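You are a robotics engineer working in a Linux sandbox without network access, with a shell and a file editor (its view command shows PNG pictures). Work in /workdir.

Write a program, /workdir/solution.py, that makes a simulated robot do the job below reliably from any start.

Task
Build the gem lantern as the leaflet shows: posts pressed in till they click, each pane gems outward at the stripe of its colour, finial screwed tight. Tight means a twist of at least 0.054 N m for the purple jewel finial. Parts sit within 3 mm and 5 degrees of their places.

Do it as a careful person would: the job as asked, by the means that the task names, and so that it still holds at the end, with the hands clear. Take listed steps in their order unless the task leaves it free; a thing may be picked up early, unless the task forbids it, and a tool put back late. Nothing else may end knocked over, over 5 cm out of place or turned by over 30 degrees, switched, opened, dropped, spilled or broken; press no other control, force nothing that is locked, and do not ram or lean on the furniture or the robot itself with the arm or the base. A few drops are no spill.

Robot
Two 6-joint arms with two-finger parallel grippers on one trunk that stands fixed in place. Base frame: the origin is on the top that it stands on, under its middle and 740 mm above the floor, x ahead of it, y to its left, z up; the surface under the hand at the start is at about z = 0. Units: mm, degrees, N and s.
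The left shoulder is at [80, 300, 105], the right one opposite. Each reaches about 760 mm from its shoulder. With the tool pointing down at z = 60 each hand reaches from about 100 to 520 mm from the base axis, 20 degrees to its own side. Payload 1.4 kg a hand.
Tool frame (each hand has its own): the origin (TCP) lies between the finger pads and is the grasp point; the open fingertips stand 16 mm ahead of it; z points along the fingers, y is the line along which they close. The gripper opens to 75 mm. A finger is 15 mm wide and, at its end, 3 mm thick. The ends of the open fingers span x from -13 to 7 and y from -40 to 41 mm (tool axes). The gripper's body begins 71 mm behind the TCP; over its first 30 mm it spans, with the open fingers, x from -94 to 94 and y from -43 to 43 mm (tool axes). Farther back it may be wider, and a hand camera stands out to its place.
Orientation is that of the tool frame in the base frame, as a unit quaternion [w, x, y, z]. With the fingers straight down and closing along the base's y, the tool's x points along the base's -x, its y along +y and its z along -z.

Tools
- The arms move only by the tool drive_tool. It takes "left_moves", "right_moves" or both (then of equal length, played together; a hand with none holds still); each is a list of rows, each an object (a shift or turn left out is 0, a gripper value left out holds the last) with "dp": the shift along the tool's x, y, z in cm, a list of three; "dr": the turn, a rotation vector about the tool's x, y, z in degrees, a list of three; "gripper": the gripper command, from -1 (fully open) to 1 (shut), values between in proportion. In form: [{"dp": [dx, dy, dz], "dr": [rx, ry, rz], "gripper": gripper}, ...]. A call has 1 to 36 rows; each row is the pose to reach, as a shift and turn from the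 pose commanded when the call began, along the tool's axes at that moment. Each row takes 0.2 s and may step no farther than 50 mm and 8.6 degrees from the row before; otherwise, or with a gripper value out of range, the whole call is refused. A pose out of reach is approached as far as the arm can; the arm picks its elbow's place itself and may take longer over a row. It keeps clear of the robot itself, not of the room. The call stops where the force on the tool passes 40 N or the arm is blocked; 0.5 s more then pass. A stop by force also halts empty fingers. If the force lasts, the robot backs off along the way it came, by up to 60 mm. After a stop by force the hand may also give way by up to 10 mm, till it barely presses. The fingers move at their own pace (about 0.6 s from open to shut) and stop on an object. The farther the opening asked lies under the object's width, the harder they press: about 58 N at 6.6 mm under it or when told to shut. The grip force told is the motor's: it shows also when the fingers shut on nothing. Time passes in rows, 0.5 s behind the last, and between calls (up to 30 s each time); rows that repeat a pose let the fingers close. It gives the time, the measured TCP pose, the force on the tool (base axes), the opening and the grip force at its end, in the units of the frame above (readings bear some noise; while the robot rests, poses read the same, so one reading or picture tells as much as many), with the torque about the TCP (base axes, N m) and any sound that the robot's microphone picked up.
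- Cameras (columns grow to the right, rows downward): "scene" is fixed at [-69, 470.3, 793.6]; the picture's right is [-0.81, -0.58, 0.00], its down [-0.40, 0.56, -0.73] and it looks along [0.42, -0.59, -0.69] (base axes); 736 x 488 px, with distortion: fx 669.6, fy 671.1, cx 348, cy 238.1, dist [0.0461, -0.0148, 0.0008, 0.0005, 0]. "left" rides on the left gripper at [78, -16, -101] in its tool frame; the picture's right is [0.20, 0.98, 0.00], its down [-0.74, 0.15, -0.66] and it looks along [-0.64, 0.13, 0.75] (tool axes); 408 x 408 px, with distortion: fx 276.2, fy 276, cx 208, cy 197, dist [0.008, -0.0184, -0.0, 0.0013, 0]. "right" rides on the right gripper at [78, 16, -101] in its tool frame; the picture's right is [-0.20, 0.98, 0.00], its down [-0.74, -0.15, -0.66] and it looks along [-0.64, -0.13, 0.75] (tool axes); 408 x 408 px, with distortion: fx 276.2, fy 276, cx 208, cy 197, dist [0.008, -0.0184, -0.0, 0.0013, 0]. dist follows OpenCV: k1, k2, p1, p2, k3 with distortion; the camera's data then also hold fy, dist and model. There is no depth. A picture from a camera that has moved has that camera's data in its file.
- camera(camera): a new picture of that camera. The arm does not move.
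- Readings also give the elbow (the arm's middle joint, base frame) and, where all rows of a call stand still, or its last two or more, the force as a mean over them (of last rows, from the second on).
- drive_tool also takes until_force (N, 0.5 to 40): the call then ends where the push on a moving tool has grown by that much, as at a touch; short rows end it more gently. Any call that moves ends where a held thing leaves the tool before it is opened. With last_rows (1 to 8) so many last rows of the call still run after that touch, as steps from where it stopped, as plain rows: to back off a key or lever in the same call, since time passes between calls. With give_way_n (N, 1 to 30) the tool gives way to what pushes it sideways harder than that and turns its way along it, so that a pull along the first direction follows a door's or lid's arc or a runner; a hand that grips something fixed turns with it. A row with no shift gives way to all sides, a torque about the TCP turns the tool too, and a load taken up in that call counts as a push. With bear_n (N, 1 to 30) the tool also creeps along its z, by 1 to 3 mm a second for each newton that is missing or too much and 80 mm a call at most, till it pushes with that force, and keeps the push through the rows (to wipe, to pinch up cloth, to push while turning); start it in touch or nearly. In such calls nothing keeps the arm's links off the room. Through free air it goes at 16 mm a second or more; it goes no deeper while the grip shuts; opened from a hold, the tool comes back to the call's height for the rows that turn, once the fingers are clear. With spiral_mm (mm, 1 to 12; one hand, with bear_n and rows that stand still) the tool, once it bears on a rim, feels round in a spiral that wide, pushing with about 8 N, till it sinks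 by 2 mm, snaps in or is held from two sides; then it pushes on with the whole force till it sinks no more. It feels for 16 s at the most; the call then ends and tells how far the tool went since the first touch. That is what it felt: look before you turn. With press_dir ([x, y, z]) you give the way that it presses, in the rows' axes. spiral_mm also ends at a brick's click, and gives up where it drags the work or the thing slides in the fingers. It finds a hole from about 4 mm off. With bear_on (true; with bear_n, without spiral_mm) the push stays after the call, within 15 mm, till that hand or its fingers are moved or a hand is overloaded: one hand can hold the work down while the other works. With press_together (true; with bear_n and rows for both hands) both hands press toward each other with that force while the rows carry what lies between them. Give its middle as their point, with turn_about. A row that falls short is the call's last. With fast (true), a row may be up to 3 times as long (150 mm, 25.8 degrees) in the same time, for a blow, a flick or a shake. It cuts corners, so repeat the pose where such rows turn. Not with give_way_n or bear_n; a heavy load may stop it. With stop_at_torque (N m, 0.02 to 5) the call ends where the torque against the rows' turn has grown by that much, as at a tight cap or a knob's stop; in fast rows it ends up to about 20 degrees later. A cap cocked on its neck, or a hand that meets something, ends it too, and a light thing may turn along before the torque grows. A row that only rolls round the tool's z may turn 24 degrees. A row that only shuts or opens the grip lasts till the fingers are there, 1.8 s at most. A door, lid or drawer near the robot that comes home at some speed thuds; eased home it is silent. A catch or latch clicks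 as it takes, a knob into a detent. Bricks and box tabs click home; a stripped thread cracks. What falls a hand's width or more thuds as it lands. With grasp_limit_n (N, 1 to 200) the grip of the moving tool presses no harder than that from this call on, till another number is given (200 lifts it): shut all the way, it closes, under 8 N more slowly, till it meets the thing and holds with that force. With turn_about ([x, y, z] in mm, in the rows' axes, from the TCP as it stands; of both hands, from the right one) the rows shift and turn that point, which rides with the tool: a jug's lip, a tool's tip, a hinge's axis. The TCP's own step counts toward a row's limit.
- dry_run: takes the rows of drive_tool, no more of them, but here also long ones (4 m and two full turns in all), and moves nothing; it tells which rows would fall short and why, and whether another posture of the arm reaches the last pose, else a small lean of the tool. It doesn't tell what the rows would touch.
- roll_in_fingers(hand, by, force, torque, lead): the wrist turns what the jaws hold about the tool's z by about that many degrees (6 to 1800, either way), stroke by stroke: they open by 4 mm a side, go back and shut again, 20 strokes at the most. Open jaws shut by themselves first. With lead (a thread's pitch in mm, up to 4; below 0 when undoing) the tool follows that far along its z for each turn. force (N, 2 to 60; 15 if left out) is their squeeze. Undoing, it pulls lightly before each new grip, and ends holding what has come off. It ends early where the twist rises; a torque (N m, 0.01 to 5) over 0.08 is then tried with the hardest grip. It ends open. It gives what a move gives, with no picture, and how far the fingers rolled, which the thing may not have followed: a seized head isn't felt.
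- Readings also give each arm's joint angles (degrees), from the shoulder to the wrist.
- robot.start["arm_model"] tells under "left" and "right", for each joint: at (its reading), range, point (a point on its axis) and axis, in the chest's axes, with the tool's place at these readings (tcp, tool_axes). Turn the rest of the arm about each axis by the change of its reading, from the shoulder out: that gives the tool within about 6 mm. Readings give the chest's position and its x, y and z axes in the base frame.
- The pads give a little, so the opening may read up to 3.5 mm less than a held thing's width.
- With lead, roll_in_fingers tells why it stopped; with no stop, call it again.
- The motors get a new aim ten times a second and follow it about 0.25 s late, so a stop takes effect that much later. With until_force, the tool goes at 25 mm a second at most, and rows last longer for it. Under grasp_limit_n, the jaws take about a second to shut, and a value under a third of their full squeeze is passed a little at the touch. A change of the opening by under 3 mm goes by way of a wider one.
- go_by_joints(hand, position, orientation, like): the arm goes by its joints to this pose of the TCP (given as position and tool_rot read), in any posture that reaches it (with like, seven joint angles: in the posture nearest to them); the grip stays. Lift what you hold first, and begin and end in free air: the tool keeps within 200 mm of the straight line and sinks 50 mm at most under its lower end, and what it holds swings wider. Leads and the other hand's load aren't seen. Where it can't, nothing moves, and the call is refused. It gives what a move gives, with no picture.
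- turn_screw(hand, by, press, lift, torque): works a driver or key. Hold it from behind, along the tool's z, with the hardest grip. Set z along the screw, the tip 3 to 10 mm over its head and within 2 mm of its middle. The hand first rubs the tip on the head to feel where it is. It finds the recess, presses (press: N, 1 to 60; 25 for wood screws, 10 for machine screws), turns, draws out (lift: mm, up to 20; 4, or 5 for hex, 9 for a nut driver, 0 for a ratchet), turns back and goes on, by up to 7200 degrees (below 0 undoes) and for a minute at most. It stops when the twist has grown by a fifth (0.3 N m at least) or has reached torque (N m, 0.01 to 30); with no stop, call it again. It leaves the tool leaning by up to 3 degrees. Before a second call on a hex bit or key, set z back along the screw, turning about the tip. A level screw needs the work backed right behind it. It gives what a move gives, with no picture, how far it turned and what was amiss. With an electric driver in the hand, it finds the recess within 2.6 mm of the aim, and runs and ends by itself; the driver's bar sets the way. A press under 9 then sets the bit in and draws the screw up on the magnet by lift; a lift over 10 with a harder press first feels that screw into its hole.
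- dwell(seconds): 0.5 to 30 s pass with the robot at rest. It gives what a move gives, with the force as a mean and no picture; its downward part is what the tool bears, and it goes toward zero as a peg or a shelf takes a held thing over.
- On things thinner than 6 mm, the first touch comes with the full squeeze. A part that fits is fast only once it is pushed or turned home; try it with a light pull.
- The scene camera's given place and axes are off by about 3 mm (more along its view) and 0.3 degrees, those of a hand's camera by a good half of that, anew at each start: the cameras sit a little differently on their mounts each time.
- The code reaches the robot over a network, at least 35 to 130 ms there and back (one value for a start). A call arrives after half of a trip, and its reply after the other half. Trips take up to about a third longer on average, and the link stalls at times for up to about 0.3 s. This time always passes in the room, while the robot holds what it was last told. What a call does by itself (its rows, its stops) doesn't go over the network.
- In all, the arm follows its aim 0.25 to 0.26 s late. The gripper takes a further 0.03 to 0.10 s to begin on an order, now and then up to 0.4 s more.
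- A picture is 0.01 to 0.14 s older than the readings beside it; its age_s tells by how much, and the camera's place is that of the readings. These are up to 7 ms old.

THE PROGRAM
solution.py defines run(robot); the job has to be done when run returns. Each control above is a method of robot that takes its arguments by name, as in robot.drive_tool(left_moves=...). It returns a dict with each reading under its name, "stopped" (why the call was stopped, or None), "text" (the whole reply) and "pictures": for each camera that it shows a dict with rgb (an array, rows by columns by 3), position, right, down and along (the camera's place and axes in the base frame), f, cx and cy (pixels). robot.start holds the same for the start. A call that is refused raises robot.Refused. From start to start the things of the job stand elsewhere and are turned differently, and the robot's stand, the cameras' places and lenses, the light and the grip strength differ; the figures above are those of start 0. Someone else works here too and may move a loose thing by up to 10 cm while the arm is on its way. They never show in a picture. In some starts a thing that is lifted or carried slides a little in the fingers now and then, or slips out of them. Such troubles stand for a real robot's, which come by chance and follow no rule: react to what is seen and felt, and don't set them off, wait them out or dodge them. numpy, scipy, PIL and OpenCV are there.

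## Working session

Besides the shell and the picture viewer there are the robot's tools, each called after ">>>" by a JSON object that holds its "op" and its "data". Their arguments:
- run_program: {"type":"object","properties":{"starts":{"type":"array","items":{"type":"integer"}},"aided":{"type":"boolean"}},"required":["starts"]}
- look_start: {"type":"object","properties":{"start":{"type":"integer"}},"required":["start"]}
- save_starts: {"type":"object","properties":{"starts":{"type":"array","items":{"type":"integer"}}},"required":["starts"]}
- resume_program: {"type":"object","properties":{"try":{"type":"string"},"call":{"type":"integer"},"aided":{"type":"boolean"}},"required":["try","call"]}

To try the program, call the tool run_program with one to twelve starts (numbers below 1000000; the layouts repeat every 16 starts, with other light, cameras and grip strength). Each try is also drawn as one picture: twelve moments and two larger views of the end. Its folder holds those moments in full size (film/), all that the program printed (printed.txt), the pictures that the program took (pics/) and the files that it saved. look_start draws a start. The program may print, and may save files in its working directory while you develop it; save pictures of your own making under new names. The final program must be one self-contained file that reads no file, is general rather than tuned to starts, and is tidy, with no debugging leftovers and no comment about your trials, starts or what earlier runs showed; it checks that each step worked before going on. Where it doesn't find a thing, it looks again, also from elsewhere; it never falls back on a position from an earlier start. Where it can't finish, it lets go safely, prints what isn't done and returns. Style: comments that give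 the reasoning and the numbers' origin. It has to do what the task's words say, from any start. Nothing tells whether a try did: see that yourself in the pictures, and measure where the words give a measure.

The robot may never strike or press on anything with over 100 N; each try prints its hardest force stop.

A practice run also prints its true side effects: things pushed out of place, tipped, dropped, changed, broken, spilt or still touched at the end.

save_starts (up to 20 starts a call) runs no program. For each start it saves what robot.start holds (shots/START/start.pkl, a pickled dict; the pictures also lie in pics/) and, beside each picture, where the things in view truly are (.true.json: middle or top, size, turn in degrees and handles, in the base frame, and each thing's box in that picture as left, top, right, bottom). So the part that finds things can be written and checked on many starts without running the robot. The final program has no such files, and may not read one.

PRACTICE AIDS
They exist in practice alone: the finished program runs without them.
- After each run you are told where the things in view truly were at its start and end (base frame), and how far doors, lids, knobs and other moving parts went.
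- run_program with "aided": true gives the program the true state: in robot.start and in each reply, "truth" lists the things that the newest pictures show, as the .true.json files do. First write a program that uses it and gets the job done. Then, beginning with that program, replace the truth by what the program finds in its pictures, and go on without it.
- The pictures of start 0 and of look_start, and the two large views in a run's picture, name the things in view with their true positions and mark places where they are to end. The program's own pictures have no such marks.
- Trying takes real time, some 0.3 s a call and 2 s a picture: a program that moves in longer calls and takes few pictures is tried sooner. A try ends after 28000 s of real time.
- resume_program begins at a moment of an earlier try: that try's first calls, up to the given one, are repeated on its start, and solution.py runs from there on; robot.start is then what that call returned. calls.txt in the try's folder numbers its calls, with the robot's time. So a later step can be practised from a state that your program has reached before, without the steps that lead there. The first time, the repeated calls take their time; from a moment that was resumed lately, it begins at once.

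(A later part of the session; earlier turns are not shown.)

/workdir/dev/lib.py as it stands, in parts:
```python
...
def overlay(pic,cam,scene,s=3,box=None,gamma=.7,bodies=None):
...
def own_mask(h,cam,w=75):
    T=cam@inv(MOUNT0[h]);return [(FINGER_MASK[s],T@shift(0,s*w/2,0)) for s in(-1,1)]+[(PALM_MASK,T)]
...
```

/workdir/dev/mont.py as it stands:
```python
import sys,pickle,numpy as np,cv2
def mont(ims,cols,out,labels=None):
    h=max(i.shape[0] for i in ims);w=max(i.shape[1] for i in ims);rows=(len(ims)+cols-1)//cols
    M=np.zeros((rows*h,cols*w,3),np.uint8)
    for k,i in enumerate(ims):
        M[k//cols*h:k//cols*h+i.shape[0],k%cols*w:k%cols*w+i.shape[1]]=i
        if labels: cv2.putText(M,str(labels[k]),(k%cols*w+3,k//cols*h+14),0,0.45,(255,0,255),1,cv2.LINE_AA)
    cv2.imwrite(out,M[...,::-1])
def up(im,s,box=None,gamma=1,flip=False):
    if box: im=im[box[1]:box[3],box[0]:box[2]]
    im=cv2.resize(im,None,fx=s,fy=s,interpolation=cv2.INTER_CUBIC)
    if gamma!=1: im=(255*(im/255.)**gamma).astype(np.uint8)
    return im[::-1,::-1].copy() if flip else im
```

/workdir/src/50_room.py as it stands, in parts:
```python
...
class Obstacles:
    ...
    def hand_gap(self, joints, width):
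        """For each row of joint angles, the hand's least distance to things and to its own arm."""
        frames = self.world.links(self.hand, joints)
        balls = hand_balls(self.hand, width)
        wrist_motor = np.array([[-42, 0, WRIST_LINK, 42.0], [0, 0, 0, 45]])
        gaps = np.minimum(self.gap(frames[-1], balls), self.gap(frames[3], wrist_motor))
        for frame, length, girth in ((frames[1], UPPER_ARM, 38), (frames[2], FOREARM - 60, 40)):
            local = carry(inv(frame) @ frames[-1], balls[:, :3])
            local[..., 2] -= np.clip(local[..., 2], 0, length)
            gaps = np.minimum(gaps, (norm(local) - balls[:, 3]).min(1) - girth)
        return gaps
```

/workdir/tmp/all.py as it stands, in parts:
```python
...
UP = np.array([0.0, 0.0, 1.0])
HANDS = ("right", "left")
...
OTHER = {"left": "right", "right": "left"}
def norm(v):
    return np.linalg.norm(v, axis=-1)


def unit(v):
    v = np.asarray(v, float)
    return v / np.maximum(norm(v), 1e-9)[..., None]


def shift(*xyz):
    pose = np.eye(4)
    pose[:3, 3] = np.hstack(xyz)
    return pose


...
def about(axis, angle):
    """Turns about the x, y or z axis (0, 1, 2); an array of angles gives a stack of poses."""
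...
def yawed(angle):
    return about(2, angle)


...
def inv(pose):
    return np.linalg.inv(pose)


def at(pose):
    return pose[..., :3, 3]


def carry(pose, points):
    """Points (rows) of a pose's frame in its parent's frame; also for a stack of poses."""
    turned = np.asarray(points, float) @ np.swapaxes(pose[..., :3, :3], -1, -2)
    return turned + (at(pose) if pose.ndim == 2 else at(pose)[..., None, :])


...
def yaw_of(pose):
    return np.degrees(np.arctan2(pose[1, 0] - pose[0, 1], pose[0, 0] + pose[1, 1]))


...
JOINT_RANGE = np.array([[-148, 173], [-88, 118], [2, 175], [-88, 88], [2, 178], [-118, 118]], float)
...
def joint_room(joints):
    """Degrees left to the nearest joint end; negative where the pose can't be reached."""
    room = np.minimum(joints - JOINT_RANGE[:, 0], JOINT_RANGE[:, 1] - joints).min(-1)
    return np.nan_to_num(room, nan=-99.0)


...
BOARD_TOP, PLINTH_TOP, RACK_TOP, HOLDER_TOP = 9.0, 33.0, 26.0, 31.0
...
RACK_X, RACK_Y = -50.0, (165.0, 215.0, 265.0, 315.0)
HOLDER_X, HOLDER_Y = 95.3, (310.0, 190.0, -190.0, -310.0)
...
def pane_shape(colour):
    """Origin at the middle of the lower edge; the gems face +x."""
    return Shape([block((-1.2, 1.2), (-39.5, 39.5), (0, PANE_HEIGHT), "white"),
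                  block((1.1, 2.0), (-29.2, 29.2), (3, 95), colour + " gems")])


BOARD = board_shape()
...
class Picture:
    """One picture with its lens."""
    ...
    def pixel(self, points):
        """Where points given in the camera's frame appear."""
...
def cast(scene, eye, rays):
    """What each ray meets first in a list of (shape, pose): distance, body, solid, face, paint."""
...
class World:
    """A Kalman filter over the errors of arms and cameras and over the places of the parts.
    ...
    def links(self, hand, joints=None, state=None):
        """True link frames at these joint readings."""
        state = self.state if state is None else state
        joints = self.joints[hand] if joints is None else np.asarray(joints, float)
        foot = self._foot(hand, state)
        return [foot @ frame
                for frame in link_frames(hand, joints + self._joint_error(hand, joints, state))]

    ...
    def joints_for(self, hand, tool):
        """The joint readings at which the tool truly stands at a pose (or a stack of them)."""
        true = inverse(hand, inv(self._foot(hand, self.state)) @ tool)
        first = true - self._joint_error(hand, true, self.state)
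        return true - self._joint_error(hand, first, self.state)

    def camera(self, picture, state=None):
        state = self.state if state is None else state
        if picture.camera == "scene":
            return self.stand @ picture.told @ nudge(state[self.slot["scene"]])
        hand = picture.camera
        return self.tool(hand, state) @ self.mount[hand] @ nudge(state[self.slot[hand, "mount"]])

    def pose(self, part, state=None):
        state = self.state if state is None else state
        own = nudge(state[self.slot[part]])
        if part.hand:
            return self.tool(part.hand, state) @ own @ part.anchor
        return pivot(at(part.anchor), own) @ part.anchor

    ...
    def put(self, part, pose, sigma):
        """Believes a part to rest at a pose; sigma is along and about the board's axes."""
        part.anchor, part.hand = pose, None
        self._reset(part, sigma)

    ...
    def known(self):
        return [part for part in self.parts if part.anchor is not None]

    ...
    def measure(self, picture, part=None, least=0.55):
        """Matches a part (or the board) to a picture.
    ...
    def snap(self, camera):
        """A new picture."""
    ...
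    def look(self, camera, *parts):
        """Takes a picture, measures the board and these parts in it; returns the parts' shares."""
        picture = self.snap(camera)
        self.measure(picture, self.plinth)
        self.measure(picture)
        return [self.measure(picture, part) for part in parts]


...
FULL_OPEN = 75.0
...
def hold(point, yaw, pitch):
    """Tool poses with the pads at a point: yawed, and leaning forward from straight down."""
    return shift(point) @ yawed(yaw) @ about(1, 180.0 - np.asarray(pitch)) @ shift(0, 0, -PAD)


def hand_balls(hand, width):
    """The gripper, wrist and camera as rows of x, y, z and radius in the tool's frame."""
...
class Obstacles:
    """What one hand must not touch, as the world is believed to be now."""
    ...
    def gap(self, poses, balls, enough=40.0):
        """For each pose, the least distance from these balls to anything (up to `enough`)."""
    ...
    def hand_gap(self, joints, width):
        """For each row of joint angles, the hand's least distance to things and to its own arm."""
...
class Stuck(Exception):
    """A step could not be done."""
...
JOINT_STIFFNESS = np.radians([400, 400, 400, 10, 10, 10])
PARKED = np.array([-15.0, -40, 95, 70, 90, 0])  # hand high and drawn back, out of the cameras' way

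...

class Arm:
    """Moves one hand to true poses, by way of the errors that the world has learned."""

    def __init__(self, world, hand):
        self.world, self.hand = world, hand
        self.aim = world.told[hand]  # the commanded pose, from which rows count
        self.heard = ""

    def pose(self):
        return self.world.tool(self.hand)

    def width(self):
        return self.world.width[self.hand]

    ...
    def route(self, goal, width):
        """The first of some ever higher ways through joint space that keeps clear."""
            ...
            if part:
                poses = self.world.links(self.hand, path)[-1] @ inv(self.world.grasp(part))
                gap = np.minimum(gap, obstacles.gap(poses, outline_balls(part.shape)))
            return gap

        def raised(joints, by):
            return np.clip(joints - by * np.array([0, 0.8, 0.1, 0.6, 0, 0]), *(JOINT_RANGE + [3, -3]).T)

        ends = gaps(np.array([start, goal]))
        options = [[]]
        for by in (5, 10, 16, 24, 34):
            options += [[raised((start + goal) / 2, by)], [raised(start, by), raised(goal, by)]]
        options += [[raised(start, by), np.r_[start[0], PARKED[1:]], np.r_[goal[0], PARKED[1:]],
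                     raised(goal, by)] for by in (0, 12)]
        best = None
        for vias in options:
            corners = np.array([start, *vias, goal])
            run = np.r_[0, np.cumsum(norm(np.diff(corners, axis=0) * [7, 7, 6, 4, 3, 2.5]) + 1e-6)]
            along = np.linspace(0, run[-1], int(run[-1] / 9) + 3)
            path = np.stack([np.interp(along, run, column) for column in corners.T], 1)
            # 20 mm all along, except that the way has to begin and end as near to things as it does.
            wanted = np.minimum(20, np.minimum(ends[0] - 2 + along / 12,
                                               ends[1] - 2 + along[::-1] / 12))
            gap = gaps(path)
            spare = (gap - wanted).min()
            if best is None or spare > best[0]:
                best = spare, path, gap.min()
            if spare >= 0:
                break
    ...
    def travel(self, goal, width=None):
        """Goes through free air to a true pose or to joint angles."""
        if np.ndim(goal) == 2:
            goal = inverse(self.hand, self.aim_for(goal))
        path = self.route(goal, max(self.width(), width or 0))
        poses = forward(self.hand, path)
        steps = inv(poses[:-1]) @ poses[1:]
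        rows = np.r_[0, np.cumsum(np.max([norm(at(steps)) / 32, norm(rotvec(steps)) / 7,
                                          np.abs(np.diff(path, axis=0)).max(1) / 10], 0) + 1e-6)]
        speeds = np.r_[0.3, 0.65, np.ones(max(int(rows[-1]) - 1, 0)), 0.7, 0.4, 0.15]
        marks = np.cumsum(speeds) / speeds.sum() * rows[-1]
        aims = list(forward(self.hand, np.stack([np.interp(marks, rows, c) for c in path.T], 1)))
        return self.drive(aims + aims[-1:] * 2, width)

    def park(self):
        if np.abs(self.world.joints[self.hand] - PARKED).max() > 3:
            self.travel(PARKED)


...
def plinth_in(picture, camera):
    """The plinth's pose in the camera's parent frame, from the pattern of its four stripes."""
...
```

View /workdir/tmp/a.png

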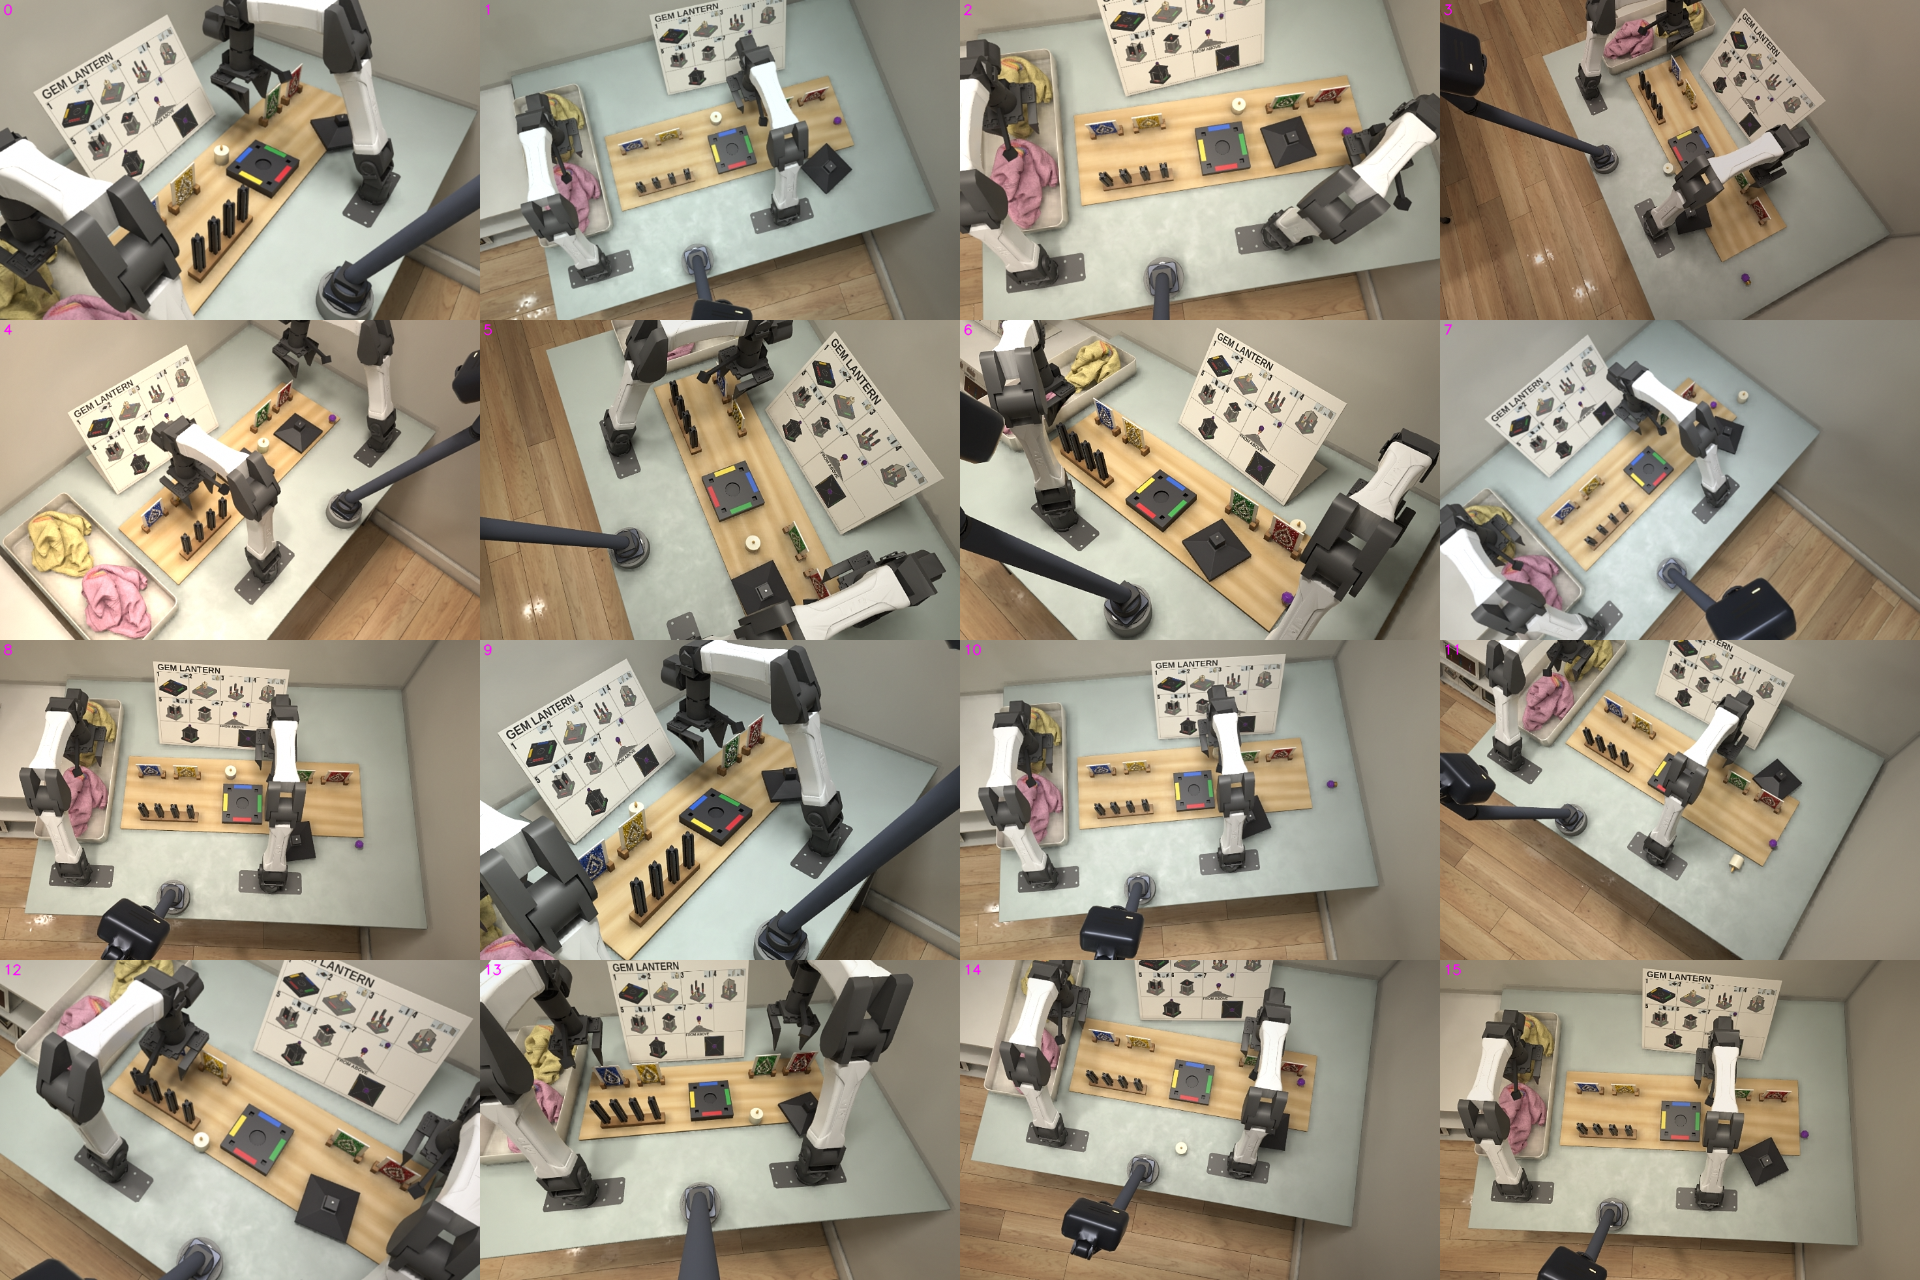

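```bash
cd /workdir; python - <<'E'
import re
s=open('src/60_arm.py').read()
a=s.index('            corners = np.array([start, *vias, goal])')
b=s.index('            # 20 mm all along')
s=s[:a]+'            path, along = joint_path([start, *vias, goal])\n'+s[b:]
s=s.replace('''class Arm:
''','''def joint_path(corners):
    """Joint angles through some corners, about 9 mm of the hand's way apart, and that way."""
    corners = np.array(corners)
    run = np.r_[0, np.cumsum(norm(np.diff(corners, axis=0) * MM_PER_DEGREE) + 1e-6)]
    along = np.linspace(0, run[-1], int(run[-1] / 9) + 3)
    return np.stack([np.interp(along, run, column) for column in corners.T], 1), along


def raised(joints, by):
    """A posture with the hand higher up, by about 5 mm for each unit."""
    return np.clip(joints - by * np.array([0, 0.8, 0.1, 0.3, 0, 0]), *(JOINT_RANGE + [3, -3]).T)


class Arm:
''')
a=s.index('        def raised(joints, by):');b=s.index('        ends = gaps')
s=s[:a]+s[b:]
s=s.replace('''PARKED = np''','''MM_PER_DEGREE = np.array([7, 7, 6, 4, 3, 2.5])  # roughly how far each joint moves the hand
PARKED = np''')
s=s.replace('''        path = self.route(goal, max(self.width(), width or 0))
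        poses''','''        return self.follow(self.route(goal, max(self.width(), width or 0)), width)

    def follow(self, path, width=None):
        """Plays a way through joint space as rows that speed up and slow down gently."""
        poses''')
open('src/60_arm.py','w').write(s)
E
cat > src/75_scout.py <<'E'
def grid(*axes):
    """All combinations of some lists of values, one flat array for each list."""
    return [values.ravel() for values in np.meshgrid(*axes, indexing="ij")]


class Scout:
    """Looks: gets its bearings, finds the parts and measures them from close by."""

    def __init__(self, world, arms):
        self.world, self.arms = world, arms

    def sweep(self):
        """Pictures of the whole table, with the raised arms swung to ever other sides."""
        yield self.world.snap("scene")
        for heading, hand in itertools.product((-15, 35, -55, 70), HANDS):
            arm = self.arms[hand]
            arm.follow(joint_path([self.world.joints[hand], np.r_[heading, PARKED[1:]]])[0])
            yield self.world.snap("scene")
            yield self.world.snap(hand)

    def get_bearings(self):
        """Finds the board by its plinth and learns the errors of both arms there."""
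        world = self.world
        for hand, arm in self.arms.items():
            start = world.joints[hand]
            arm.follow(joint_path([start, raised(start, 20), PARKED])[0], FULL_OPEN)
        home = shift(0, 0, PLINTH_TOP)
        for picture in self.sweep():
            rough = plinth_in(picture, world.camera(picture))
            if rough is None:
                continue
            world.stand = home @ inv(rough) @ world.stand
            world.put(world.plinth, home, [12, 12, 0, 0, 0, 3])
            if (world.measure(picture, world.plinth) or 0) >= 0.55:
                break
        else:
            raise Stuck("the plinth is nowhere to be seen")
        world.stand = home @ inv(world.pose(world.plinth)) @ world.stand
        world.put(world.plinth, home, [0.3, 0.3, 0, 0, 0, 0.1])
        for post, y in zip(world.posts, RACK_Y):
            world.put(post, shift(RACK_X, y, RACK_TOP), [0.7, 0.7, 0.1, 0.3, 0.3, 1.5])
        for colour, y in zip(("blue", "yellow", "green", "red"), HOLDER_Y):
            world.put(world.panes[colour], shift(HOLDER_X, y, BOARD_TOP) @ yawed(180) @ about(1, 2.0),
                      [1, 1, 0.1, 0.1, 1.5, 0.7])
        world.put(world.leaflet, shift(215, 20, 0), [20, 50, 0, 0, 0, 5])
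        world.measure(picture, world.plinth)
        world.measure(picture)
        for arm in self.arms.values():
            arm.park()
        for arm in self.arms.values():
            for distance, swing in ((220, 0), (150, 50), (130, -50)):
                self.view(arm, world.plinth, distance, swing)
                world.look(arm.hand)
            arm.park()

    def viewpoint(self, hand, part, distance, swing):
        """The cost and the joint angles of a hand's best view of a part.

        The tool points at it from about this distance, `swing` degrees round from the arm's side.
        """
        world = self.world
        middle = carry(world.pose(part), part.shape.middle)
        toward = middle - at(world.links(hand)[0])
        yaws, pitches, extra = grid(np.arange(-90, 91, 15), np.arange(-20, 61, 10), (0, 40, 90, 150))
        poses = hold(middle, np.degrees(np.arctan2(toward[1], toward[0])) + yaws, pitches)
        at(poses)[:] -= (distance + extra)[:, None] * poses[:, :3, 2]
        joints = world.joints_for(hand, poses)
        cost = np.abs(yaws - swing) / 30 + np.abs(pitches) / 25 + extra / 30
        usable = np.flatnonzero(joint_room(joints) > 4)
        usable = usable[Obstacles(world, hand).hand_gap(joints[usable], FULL_OPEN) > min(distance / 4, 39)]
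        if not len(usable):
            return np.inf, None
        others = [(other.shape, world.pose(other)) for other in world.known()
                  if other is not part and other.hand != hand]
        for point in (middle, at(world.pose(part)) + 3 * UP):
            cost[usable] += 3 * (cast(others, point, at(poses[usable] @ world.mount[hand]) - point)[0] < 1)
        best = usable[cost[usable].argmin()]
        return cost[best], joints[best]

    def view(self, arm, part, distance, swing=0):
        joints = self.viewpoint(arm.hand, part, distance, swing)[1]
        if joints is None:
            raise Stuck(f"the {arm.hand} hand can't get a view of the {part.name}")
        arm.travel(joints, None if arm.load() else FULL_OPEN)


E
cat > dev/harness.py <<'E'
"""development wrapper: logs calls, pictures and beliefs"""
import glob,pickle,sys,os,time,types,traceback,json
import numpy as np
def load():
    src=''.join(open(f).read() for f in sorted(glob.glob('/workdir/src/*.py')))
    fn=os.path.abspath('all.py') if '/runs/' in os.getcwd() else '/workdir/tmp/all.py'
    open(fn,'w').write(src)
    m=types.ModuleType('sol');sys.modules['sol']=m;exec(compile(src,fn,'exec'),m.__dict__);return m
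S=load()
np.set_printoptions(precision=1,suppress=True,linewidth=200)
def fmt(P): return '%s r%s'%(S.at(P).round(1),np.r_[np.degrees(P[:2,2]),S.yaw_of(P)].round(1))
class Rec:
    def __init__(s,robot,start=None,n0=0):
        s.r=robot;s.start=start or robot.start;s.Refused=robot.Refused;s.n=n0;s.pics=[];s.log=[];s.world=None;s.truth={};s.open=None
        s.note(robot.start);s.t0=time.time();pickle.dump(s.start,open('start.pkl','wb'))
    def note(s,r):
        for t in r.get('truth') or []:
            if isinstance(t,dict) and 'name' in t: s.truth[t['name']]=t
    def flush(s):
        if s.open is not None:
            w=s.world;d=s.open;s.open=None
            d['cam']=w.camera(S.Picture(d['camera'],d['data']));d['parts']={p.name:w.pose(p) for p in w.known()};d['belief']=belief(w);d['stand']=w.stand.copy()
    def __getattr__(s,name):
        def call(**kw):
            s.flush()
            r=getattr(s.r,name)(**kw);s.n+=1;s.note(r)
            who='>'.join(f.name for f in traceback.extract_stack() if f.filename.endswith('all.py') and f.name not in('run','drive','snap','build','attempt'))
            s.log.append((s.n,name,kw,r))
            if name=='camera':
                c=kw['camera'];s.open=dict(n=s.n,camera=c,data=r['pictures'][c],truth=r.get('truth'),who=who);s.pics.append(s.open);print(s.n,'PIC',c,who)
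            else:
                h=kw.get('hand') or ('left' if 'left_moves' in kw else 'right')
                extra=[l for l in r['text'].split('\n') if not l.startswith(('left_','right_','chest','time_s','head'))]
                f=r.get(h+'_mean force',r[h+'_contact_force'])
                print(s.n,h[0].upper(),who,len(kw.get(h+'_moves',[])),{k:v for k,v in kw.items() if 'moves' not in k} or '','t%.0f'%r['time_s'],np.array(r[h+'_position']),'F',np.array(f),'w',r[h+'_width'],'g%.0f'%r[h+'_gripper_force'],r['stopped'] or '',' '.join(extra)[:300])
            return r
        return call
def belief(w):
    return dict(state=w.state.copy(),spread=w.spread.astype(np.float64),stand=w.stand.copy(),mount=dict(w.mount),told=dict(w.told),joints=dict(w.joints),width=dict(w.width),
        parts=[{k:v for k,v in p.__dict__.items() if k!='shape' and not isinstance(v,S.Part)} for p in w.parts],
        extra={k:v for k,v in w.__dict__.items() if k in ('tint',)})
def restore(w,b):
    w.state=b['state'].copy();w.spread=b['spread'].copy();w.stand=b['stand'].copy();w.mount=dict(b['mount']);w.told=dict(b['told']);w.joints=dict(b['joints']);w.width=dict(b['width'])
    for p,d in zip(w.parts,b['parts']): p.__dict__.update(d)
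    w.__dict__.update(b.get('extra',{}))
def instrument(rec):
    W=S.World;init=W.__init__;meas=W.measure
    def i2(self,robot): init(self,robot);rec.world=self
    def m2(self,picture,part=None,*a,**k):
        before=self.pose(part) if part else None;c0=self.camera(picture)
        sh=meas(self,picture,part,*a,**k)
        if sh is not None:
            print('      ',part.name if part else 'board','%.2f'%sh,(fmt(self.pose(part))+' sd%s'%np.sqrt(np.diag(self.spread)[self.slot[part]]) if part else ''),'dcam',S.at(self.camera(picture))-S.at(c0))
        return sh
    W.__init__=i2;W.measure=m2
def session(robot,body,start=None,n0=0):
    out=sys.stdout;sys.stdout=open('out.txt','w',1)
    rec=Rec(robot,start,n0);instrument(rec);c0=time.process_time()
    try: body(rec)
    except Exception: traceback.print_exc(file=sys.stdout);print(traceback.format_exc()[-400:],file=out)
    rec.flush();pickle.dump(dict(pics=rec.pics,log=rec.log),open('rec.pkl','wb'))
    print('calls',rec.n,'real %.0f'%(time.time()-rec.t0),'cpu %.0f'%(time.process_time()-c0),file=out)
    sys.stdout=out
    for l in open('out.txt'):
        if l.startswith(('Not','Done','!')): print(l.rstrip()[:200])
E
cat > solution.py <<'E'
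import sys; sys.path.insert(0,'/workdir/dev')
from harness import *
def body(rec):
    w=S.World(rec);arms={h:S.Arm(w,h) for h in S.HANDS};sc=S.Scout(w,arms)
    sc.get_bearings()
    for p in sc.sweep():
        w.measure(p,w.plinth);w.measure(p)
    for a in arms.values(): a.park()
    for part,h in ((w.candle,57),(w.roof,62),(w.finial,32)):
        t=[t for n,t in rec.truth.items() if part.name in n]
        print(t)
        if t: w.put(part,w.stand@S.shift(t[0]['centre'])@S.yawed(t[0]['yaw'])@S.shift(0,0,-h/2),[4,4,1,1,1,3])
    for part in (w.candle,w.roof,w.finial):
        if part.anchor is None: continue
        h=min(S.HANDS,key=lambda h: sc.viewpoint(h,part,90,0)[0])
        arms[S.OTHER[h]].park()
        for d,sw in ((110,-40),(80,40)):
            sc.view(arms[h],part,d,sw);w.look(h)
def run(robot): session(robot,body)
E
```

```text
(no output)
```

>>> {"op": "run_program", "data": {"starts": [11], "aided": true}}

```text
start 11: the program ran to its end; ended at 30 s after 12 calls; force stops 0; side effects: none; picture: runs/006_start11/film.png
truly, at the start (base frame, mm): battery candle middle [169.0, -528.0, 19.0], turned 93.0 degrees; blue gem pane middle [403.0, 105.0, 58.0], turned -90.0 degrees; yellow gem pane middle [403.0, -15.0, 58.0], turned -90.0 degrees; green gem pane middle [403.0, -395.0, 58.0], turned -90.0 degrees; red gem pane middle [403.0, -515.0, 58.0], turned -90.0 degrees; black lantern roof middle [499.0, -504.0, 38.0], turned 162.0 degrees; grooved corner post middle [260.0, 110.0, 70.0], turned -90.0 degrees; grooved corner post middle [260.0, 60.0, 70.0], turned -90.0 degrees; grooved corner post middle [260.0, 10.0, 70.0], turned -90.0 degrees; grooved corner post middle [260.0, -40.0, 70.0], turned -90.0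 degrees; purple jewel finial middle [293.0, -595.0, 25.0], turned -132.0 degrees; white washing basket middle [415.0, 340.0, 30.0], turned -90.0 degrees; pink t-shirt middle [314.0, 335.0, 36.0], its own corners (two of the hem, then the upper outer ends) [[307.0, 399.0, 5.0], [294.0, 367.0, 6.0], [333.0, 257.0, 5.0], [282.0, 413.0, 6.0]], the middle of its top edge [346.0, 394.0, 37.0], 20% lying open; black lantern plinth middle [310.0, -205.0, 21.0], turned -90.0 degrees; lantern project board middle [345.0, -205.0, 16.0], turned -90.0 degrees; yellow t-shirt middle [558.0, 335.0, 36.0], its own corners (two of the hem, then the upper outer ends) [[551.0, 399.0, 5.0], [538.0, 367.0, 6.0], [577.0, 257.0, 5.0], [526.0, 413.0, 6.0]], the middle of its top edge [590.0, 394.0, 37.0], 20% lying open
truly, at the end (base frame, mm): battery candle middle [169.0, -528.0, 19.0], turned 93.0 degrees; blue gem pane middle [403.0, 105.0, 58.0], turned -90.0 degrees; yellow gem pane middle [403.0, -15.0, 58.0], turned -90.0 degrees; green gem pane middle [403.0, -395.0, 58.0], turned -90.0 degrees; red gem pane middle [403.0, -515.0, 58.0], turned -90.0 degrees; black lantern roof middle [499.0, -504.0, 38.0], turned 162.0 degrees; grooved corner post middle [260.0, 110.0, 70.0], turned -90.0 degrees; grooved corner post middle [260.0, 60.0, 70.0], turned -90.0 degrees; grooved corner post middle [260.0, 10.0, 70.0], turned -90.0 degrees; grooved corner post middle [260.0, -40.0, 70.0], turned -90.0 degrees; purple jewel finial middle [293.0, -595.0, 25.0], turned -132.0 degrees; pink t-shirt middle [314.0, 335.0, 36.0], its own corners (two of the hem, then the upper outer ends) [[307.0, 399.0, 5.0], [294.0, 367.0, 6.0], [333.0, 257.0, 5.0], [282.0, 413.0, 6.0]], the middle of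 its top edge [346.0, 394.0, 37.0], 20% lying open; black lantern plinth middle [310.0, -205.0, 21.0], turned -90.0 degrees; white washing basket middle [415.0, 340.0, 30.0], turned -90.0 degrees; lantern project board middle [345.0, -205.0, 16.0], turned -90.0 degrees; yellow t-shirt middle [558.0, 335.0, 36.0], its own corners (two of the hem, then the upper outer ends) [[551.0, 399.0, 5.0], [538.0, 367.0, 6.0], [577.0, 257.0, 5.0], [526.0, 413.0, 6.0]], the middle of its top edge [590.0, 394.0, 37.0], 20% lying open
t_bearings()
    ~~~~~~~~~~~~~~~^^
  File "/workdir/runs/006_start11/all.py", line 1060, in get_bearings
    self.view(arm, world.plinth, distance, swing)
    ~~~~~~~~~^^^^^^^^^^^^^^^^^^^^^^^^^^^^^^^^^^^^
  File "/workdir/runs/006_start11/all.py", line 1091, in view
    raise Stuck(f"the {arm.hand} hand can't get a view of the {part.name}")
sol.Stuck: the right hand can't get a view of the plinth

calls 12 real 35 cpu 11
```

```bash
cd /workdir; cut -c1-220 runs/006_start11/out.txt | head -40
cat > dev/show.py <<'E'
"""show.py RUN n1 n2 ... [s=scale] [c=cols] [p=part (crop)] [r=radius px] [raw]"""
from lib import *
def part_shape(n):
    return pane_shape(n.split()[0]) if 'pane' in n else globals()[n.split()[0].upper()]
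def load_run(r):
    d=glob.glob(f'/workdir/runs/{r}') or sorted(glob.glob(f'/workdir/runs/{r}*'));return pickle.load(open(d[0]+'/rec.pkl','rb'))
def scene_of(d):
    sc=[(BOARD,np.eye(4))]+[(part_shape(n),P) for n,P in d['parts'].items()]
    if d['camera']!='scene': sc+=own_mask(d['camera'],d['cam'],d['belief']['width'][d['camera']])
    return sc
if __name__=='__main__':
    o=dict(a.split('=') for a in sys.argv[2:] if '=' in a);ims=[];lab=[]
    for r in sys.argv[1].split(','):
        R=load_run(r);ns=[int(a) for a in sys.argv[2:] if a.lstrip('-').isdigit()]
        for a in sys.argv[2:]:
            if ':' in a: ns+=list(range(int(a.split(':')[0]),int(a.split(':')[1])+1))
        ns=[R['pics'][n]['n'] if n<0 else n for n in ns]
        for d in R['pics']:
            if ns and d['n'] not in ns: continue
            p=Picture(d['camera'],d['data']);s=float(o.get('s',1.5));box=None
            if 'p' in o:
                n=[n for n in d['parts'] if o['p'] in n]
                if not n: continue
                pt=part_shape(n[0]).middle if 'z' not in o else np.array([0,0,float(o['z'])])
                c=p.pixel(carry(inv(d['cam'])@d['parts'][n[0]],pt));rr=float(o.get('r',80));c=np.clip(c,rr,p.size-rr);box=[c[0]-rr,c[1]-rr,c[0]+rr,c[1]+rr]
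            elif d['camera']=='scene': s*=408/488
            ims.append(overlay(p,d['cam'],[] if 'raw' in sys.argv else scene_of(d),s,box,float(o.get('g',.7))));lab.append(f"{r[-7:]} {d['n']} {d['camera']}")
    mont(ims,int(o.get('c',3)),'/workdir/tmp/a.png',lab)
E
cd dev; python show.py 006 s=1
```

```text
1 R get_bearings>follow 15  t4 [ 241.2 -348.1  322.8] F [0.1 0.6 1.4] w 75.0 g0  right joints allow a turn about the tool's z of: [140.0, -140.0]
2 L get_bearings>follow 16  t7 [241.3 348.5 322.8] F [ 0.2 -0.3 -0.2] w 74.8 g0  left joints allow a turn about the tool's z of: [140.0, -140.0]
3 PIC scene get_bearings>sweep
4 R get_bearings>sweep>follow 7  t11 [ 242.4 -349.1  323.3] F [-0.1  0.9 -0.5] w 75.0 g0  right joints allow a turn about the tool's z of: [140.0, -140.0]
5 PIC scene get_bearings>sweep
6 PIC right get_bearings>sweep
7 L get_bearings>sweep>follow 7  t17 [241.8 349.8 322.2] F [ 0.  -0.7  1. ] w 74.8 g0  left joints allow a turn about the tool's z of: [140.0, -140.0]
8 PIC scene get_bearings>sweep
9 PIC left get_bearings>sweep
10 R get_bearings>sweep>follow 13  t24 [ 213.8 -192.3  322. ] F [ 0.4 -0.4  0.5] w 75.0 g0  right joints allow a turn about the tool's z of: [140.0, -140.0]
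11 PIC scene get_bearings>sweep
       plinth 1.00 [-1.6 -0.9 33. ] r[ 0.   0.  -0.6] sd[8.9 9.  0.  0.  0.  0.6] dcam [ 0.7  0.4 -2.3]
       plinth 1.00 [-0.  0. 33.] r[0. 0. 0.] sd[0.3 0.3 0.  0.  0.  0.1] dcam [ 0.8  0.1 -1.3]
       board 0.93  dcam [-0.4  0.2 -1.8]
12 R get_bearings>park>travel>follow 18  t30 [ 242.2 -348.   323.9] F [-0.2 -0.5  0.6] w 75.0 g0  right joints allow a turn about the tool's z of: [140.0, -140.0]
Traceback (most recent call last):
  File "/workdir/dev/harness.py", line 59, in session
    try: body(rec)
         ~~~~^^^^^
  File "solution.py", line 5, in body
    sc.get_bearings()
    ~~~~~~~~~~~~~~~^^
  File "/workdir/runs/006_start11/all.py", line 1060, in get_bearings
    self.view(arm, world.plinth, distance, swing)
    ~~~~~~~~~^^^^^^^^^^^^^^^^^^^^^^^^^^^^^^^^^^^^
  File "/workdir/runs/006_start11/all.py", line 1091, in view
    raise Stuck(f"the {arm.hand} hand can't get a view of the {part.name}")
sol.Stuck: the right hand can't get a view of the plinth
```

View /workdir/tmp/a.png

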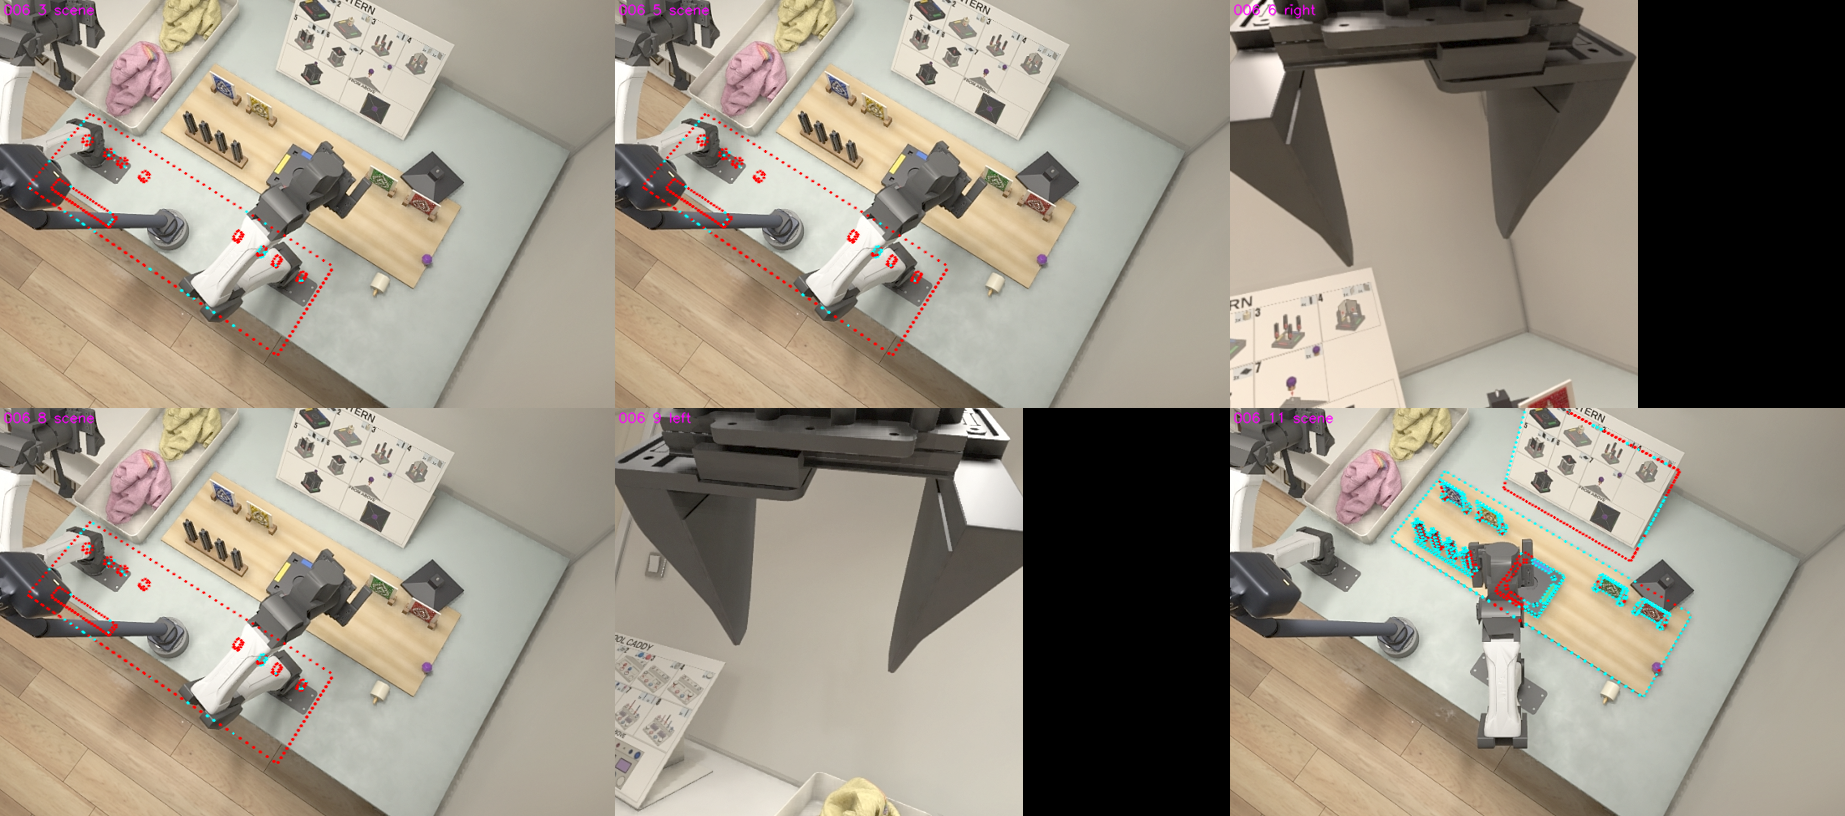

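```bash
cd /workdir; python - <<'E'
s=open('src/75_scout.py').read()
s=s.replace('(-15, 35, -55, 70)','(-50, 45)').replace('''            yield self.world.snap(hand)
''','')
open('src/75_scout.py','w').write(s)
s=open('dev/harness.py').read()
s=s.replace("('left_','right_','chest','time_s','head')","('left_','right_','chest','time_s','head','left joints','right joints')")
open('dev/harness.py','w').write(s)
E
cat >> dev/lib.py <<'E'
class FakeRobot:
    def __init__(s,start): s.start=start
def load_run(r):
    d=glob.glob(f'/workdir/runs/{r}') or sorted(glob.glob(f'/workdir/runs/{r}*'));R=pickle.load(open(d[0]+'/rec.pkl','rb'));R['start']=pickle.load(open(d[0]+'/start.pkl','rb'));return R
def world_at(R,n):
    d=[d for d in R['pics'] if d['n']<=n][-1];w=World(FakeRobot(R['start']));b=d['belief']
    w.state=b['state'].copy();w.spread=b['spread'].copy();w.stand=b['stand'].copy();w.mount=dict(b['mount']);w.told=dict(b['told']);w.joints=dict(b['joints']);w.width=dict(b['width'])
    for p,q in zip(w.parts,b['parts']): p.__dict__.update(q)
    return w,Picture(d['camera'],d['data'])
E
sed -i '/^def load_run/,+1d' dev/show.py
cd dev; cat > t8.py <<'E'
from lib import *
w,p=world_at(load_run('006'),99)
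o=Obstacles(w,'right')
for pit in (0,20,40,60):
  T=hold([0,0,21],20,pit)@shift(0,0,-220);j=w.joints_for('right',T);print(j,joint_room(j))
  if joint_room(j)>0:
    fr=w.links('right',j[None]);b=hand_balls('right',75);print(o.gap(fr[-1],b),o.hand_gap(j[None],75))
E
python t8.py
```

```text
[ 21.37  20.19  50.75 109.06  90.     1.94] -21.061777002982325
[ 22.81 -17.96  93.27  84.72  91.16   3.18] 3.276068471278762
[40.] [5.57]
[ 29.95 -53.53 121.74  72.26  96.74   8.09] 15.737398611953495
[40.] [15.71]
[-175.63  -38.97  146.35  131.75  103.    172.34] -54.34087713045247
```

```bash
cd /workdir; python - <<'E'
s=open('src/50_room.py').read()
s=s.replace('''        for frame, length, girth in''','''        balls = balls[balls[:, 2] > -120]
        for frame, length, girth in''')
s=s.replace('''(norm(local) - balls[:, 3]).min(1) - girth)''','''3 * ((norm(local) - balls[:, 3]).min(1) - girth))''')
s=s.replace('''        """For each row of joint angles, the hand's least distance to things and to its own arm."""''','''        """For each row of joint angles, the hand's least distance to things or to its own arm.

        The latter counts threefold, since it is known much better.
        """''')
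open('src/50_room.py','w').write(s)
E
```

```text
(no output)
```

>>> {"op": "run_program", "data": {"starts": [11], "aided": true}}

```text
start 11: the program ran to its end; ended at 96 s after 43 calls; force stops 0; side effects: none; picture: runs/007_start11/film.png
truly, at the start (base frame, mm): battery candle middle [169.0, -528.0, 19.0], turned 93.0 degrees; blue gem pane middle [403.0, 105.0, 58.0], turned -90.0 degrees; yellow gem pane middle [403.0, -15.0, 58.0], turned -90.0 degrees; green gem pane middle [403.0, -395.0, 58.0], turned -90.0 degrees; red gem pane middle [403.0, -515.0, 58.0], turned -90.0 degrees; black lantern roof middle [499.0, -504.0, 38.0], turned 162.0 degrees; grooved corner post middle [260.0, 110.0, 70.0], turned -90.0 degrees; grooved corner post middle [260.0, 60.0, 70.0], turned -90.0 degrees; grooved corner post middle [260.0, 10.0, 70.0], turned -90.0 degrees; grooved corner post middle [260.0, -40.0, 70.0], turned -90.0 degrees; purple jewel finial middle [293.0, -595.0, 25.0], turned -132.0 degrees; white washing basket middle [415.0, 340.0, 30.0], turned -90.0 degrees; pink t-shirt middle [314.0, 335.0, 36.0], its own corners (two of the hem, then the upper outer ends) [[307.0, 399.0, 5.0], [294.0, 367.0, 6.0], [333.0, 257.0, 5.0], [282.0, 413.0, 6.0]], the middle of its top edge [346.0, 394.0, 37.0], 20% lying open; black lantern plinth middle [310.0, -205.0, 21.0], turned -90.0 degrees; lantern project board middle [345.0, -205.0, 16.0], turned -90.0 degrees; yellow t-shirt middle [558.0, 335.0, 36.0], its own corners (two of the hem, then the upper outer ends) [[551.0, 399.0, 5.0], [538.0, 367.0, 6.0], [577.0, 257.0, 5.0], [526.0, 413.0, 6.0]], the middle of its top edge [590.0, 394.0, 37.0], 20% lying open
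truly, at the end (base frame, mm): battery candle middle [169.0, -528.0, 19.0], turned 93.0 degrees; blue gem pane middle [403.0, 105.0, 58.0], turned -90.0 degrees; yellow gem pane middle [403.0, -15.0, 58.0], turned -90.0 degrees; green gem pane middle [403.0, -395.0, 58.0], turned -90.0 degrees; red gem pane middle [403.0, -515.0, 58.0], turned -90.0 degrees; black lantern roof middle [499.0, -504.0, 38.0], turned 162.0 degrees; grooved corner post middle [260.0, 110.0, 70.0], turned -90.0 degrees; grooved corner post middle [260.0, 60.0, 70.0], turned -90.0 degrees; grooved corner post middle [260.0, 10.0, 70.0], turned -90.0 degrees; grooved corner post middle [260.0, -40.0, 70.0], turned -90.0 degrees; purple jewel finial middle [293.0, -595.0, 25.0], turned -132.0 degrees; pink t-shirt middle [314.0, 335.0, 36.0], its own corners (two of the hem, then the upper outer ends) [[307.0, 399.0, 5.0], [294.0, 367.0, 6.0], [333.0, 257.0, 5.0], [282.0, 413.0, 6.0]], the middle of its top edge [346.0, 394.0, 37.0], 20% lying open; white washing basket middle [415.0, 340.0, 30.0], turned -90.0 degrees; black lantern plinth middle [310.0, -205.0, 21.0], turned -90.0 degrees; yellow t-shirt middle [558.0, 335.0, 36.0], its own corners (two of the hem, then the upper outer ends) [[551.0, 399.0, 5.0], [538.0, 367.0, 6.0], [577.0, 257.0, 5.0], [526.0, 413.0, 6.0]], the middle of its top edge [590.0, 394.0, 37.0], 20% lying open; lantern project board middle [345.0, -205.0, 16.0], turned -90.0 degrees
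calls 43 real 82 cpu 5
```

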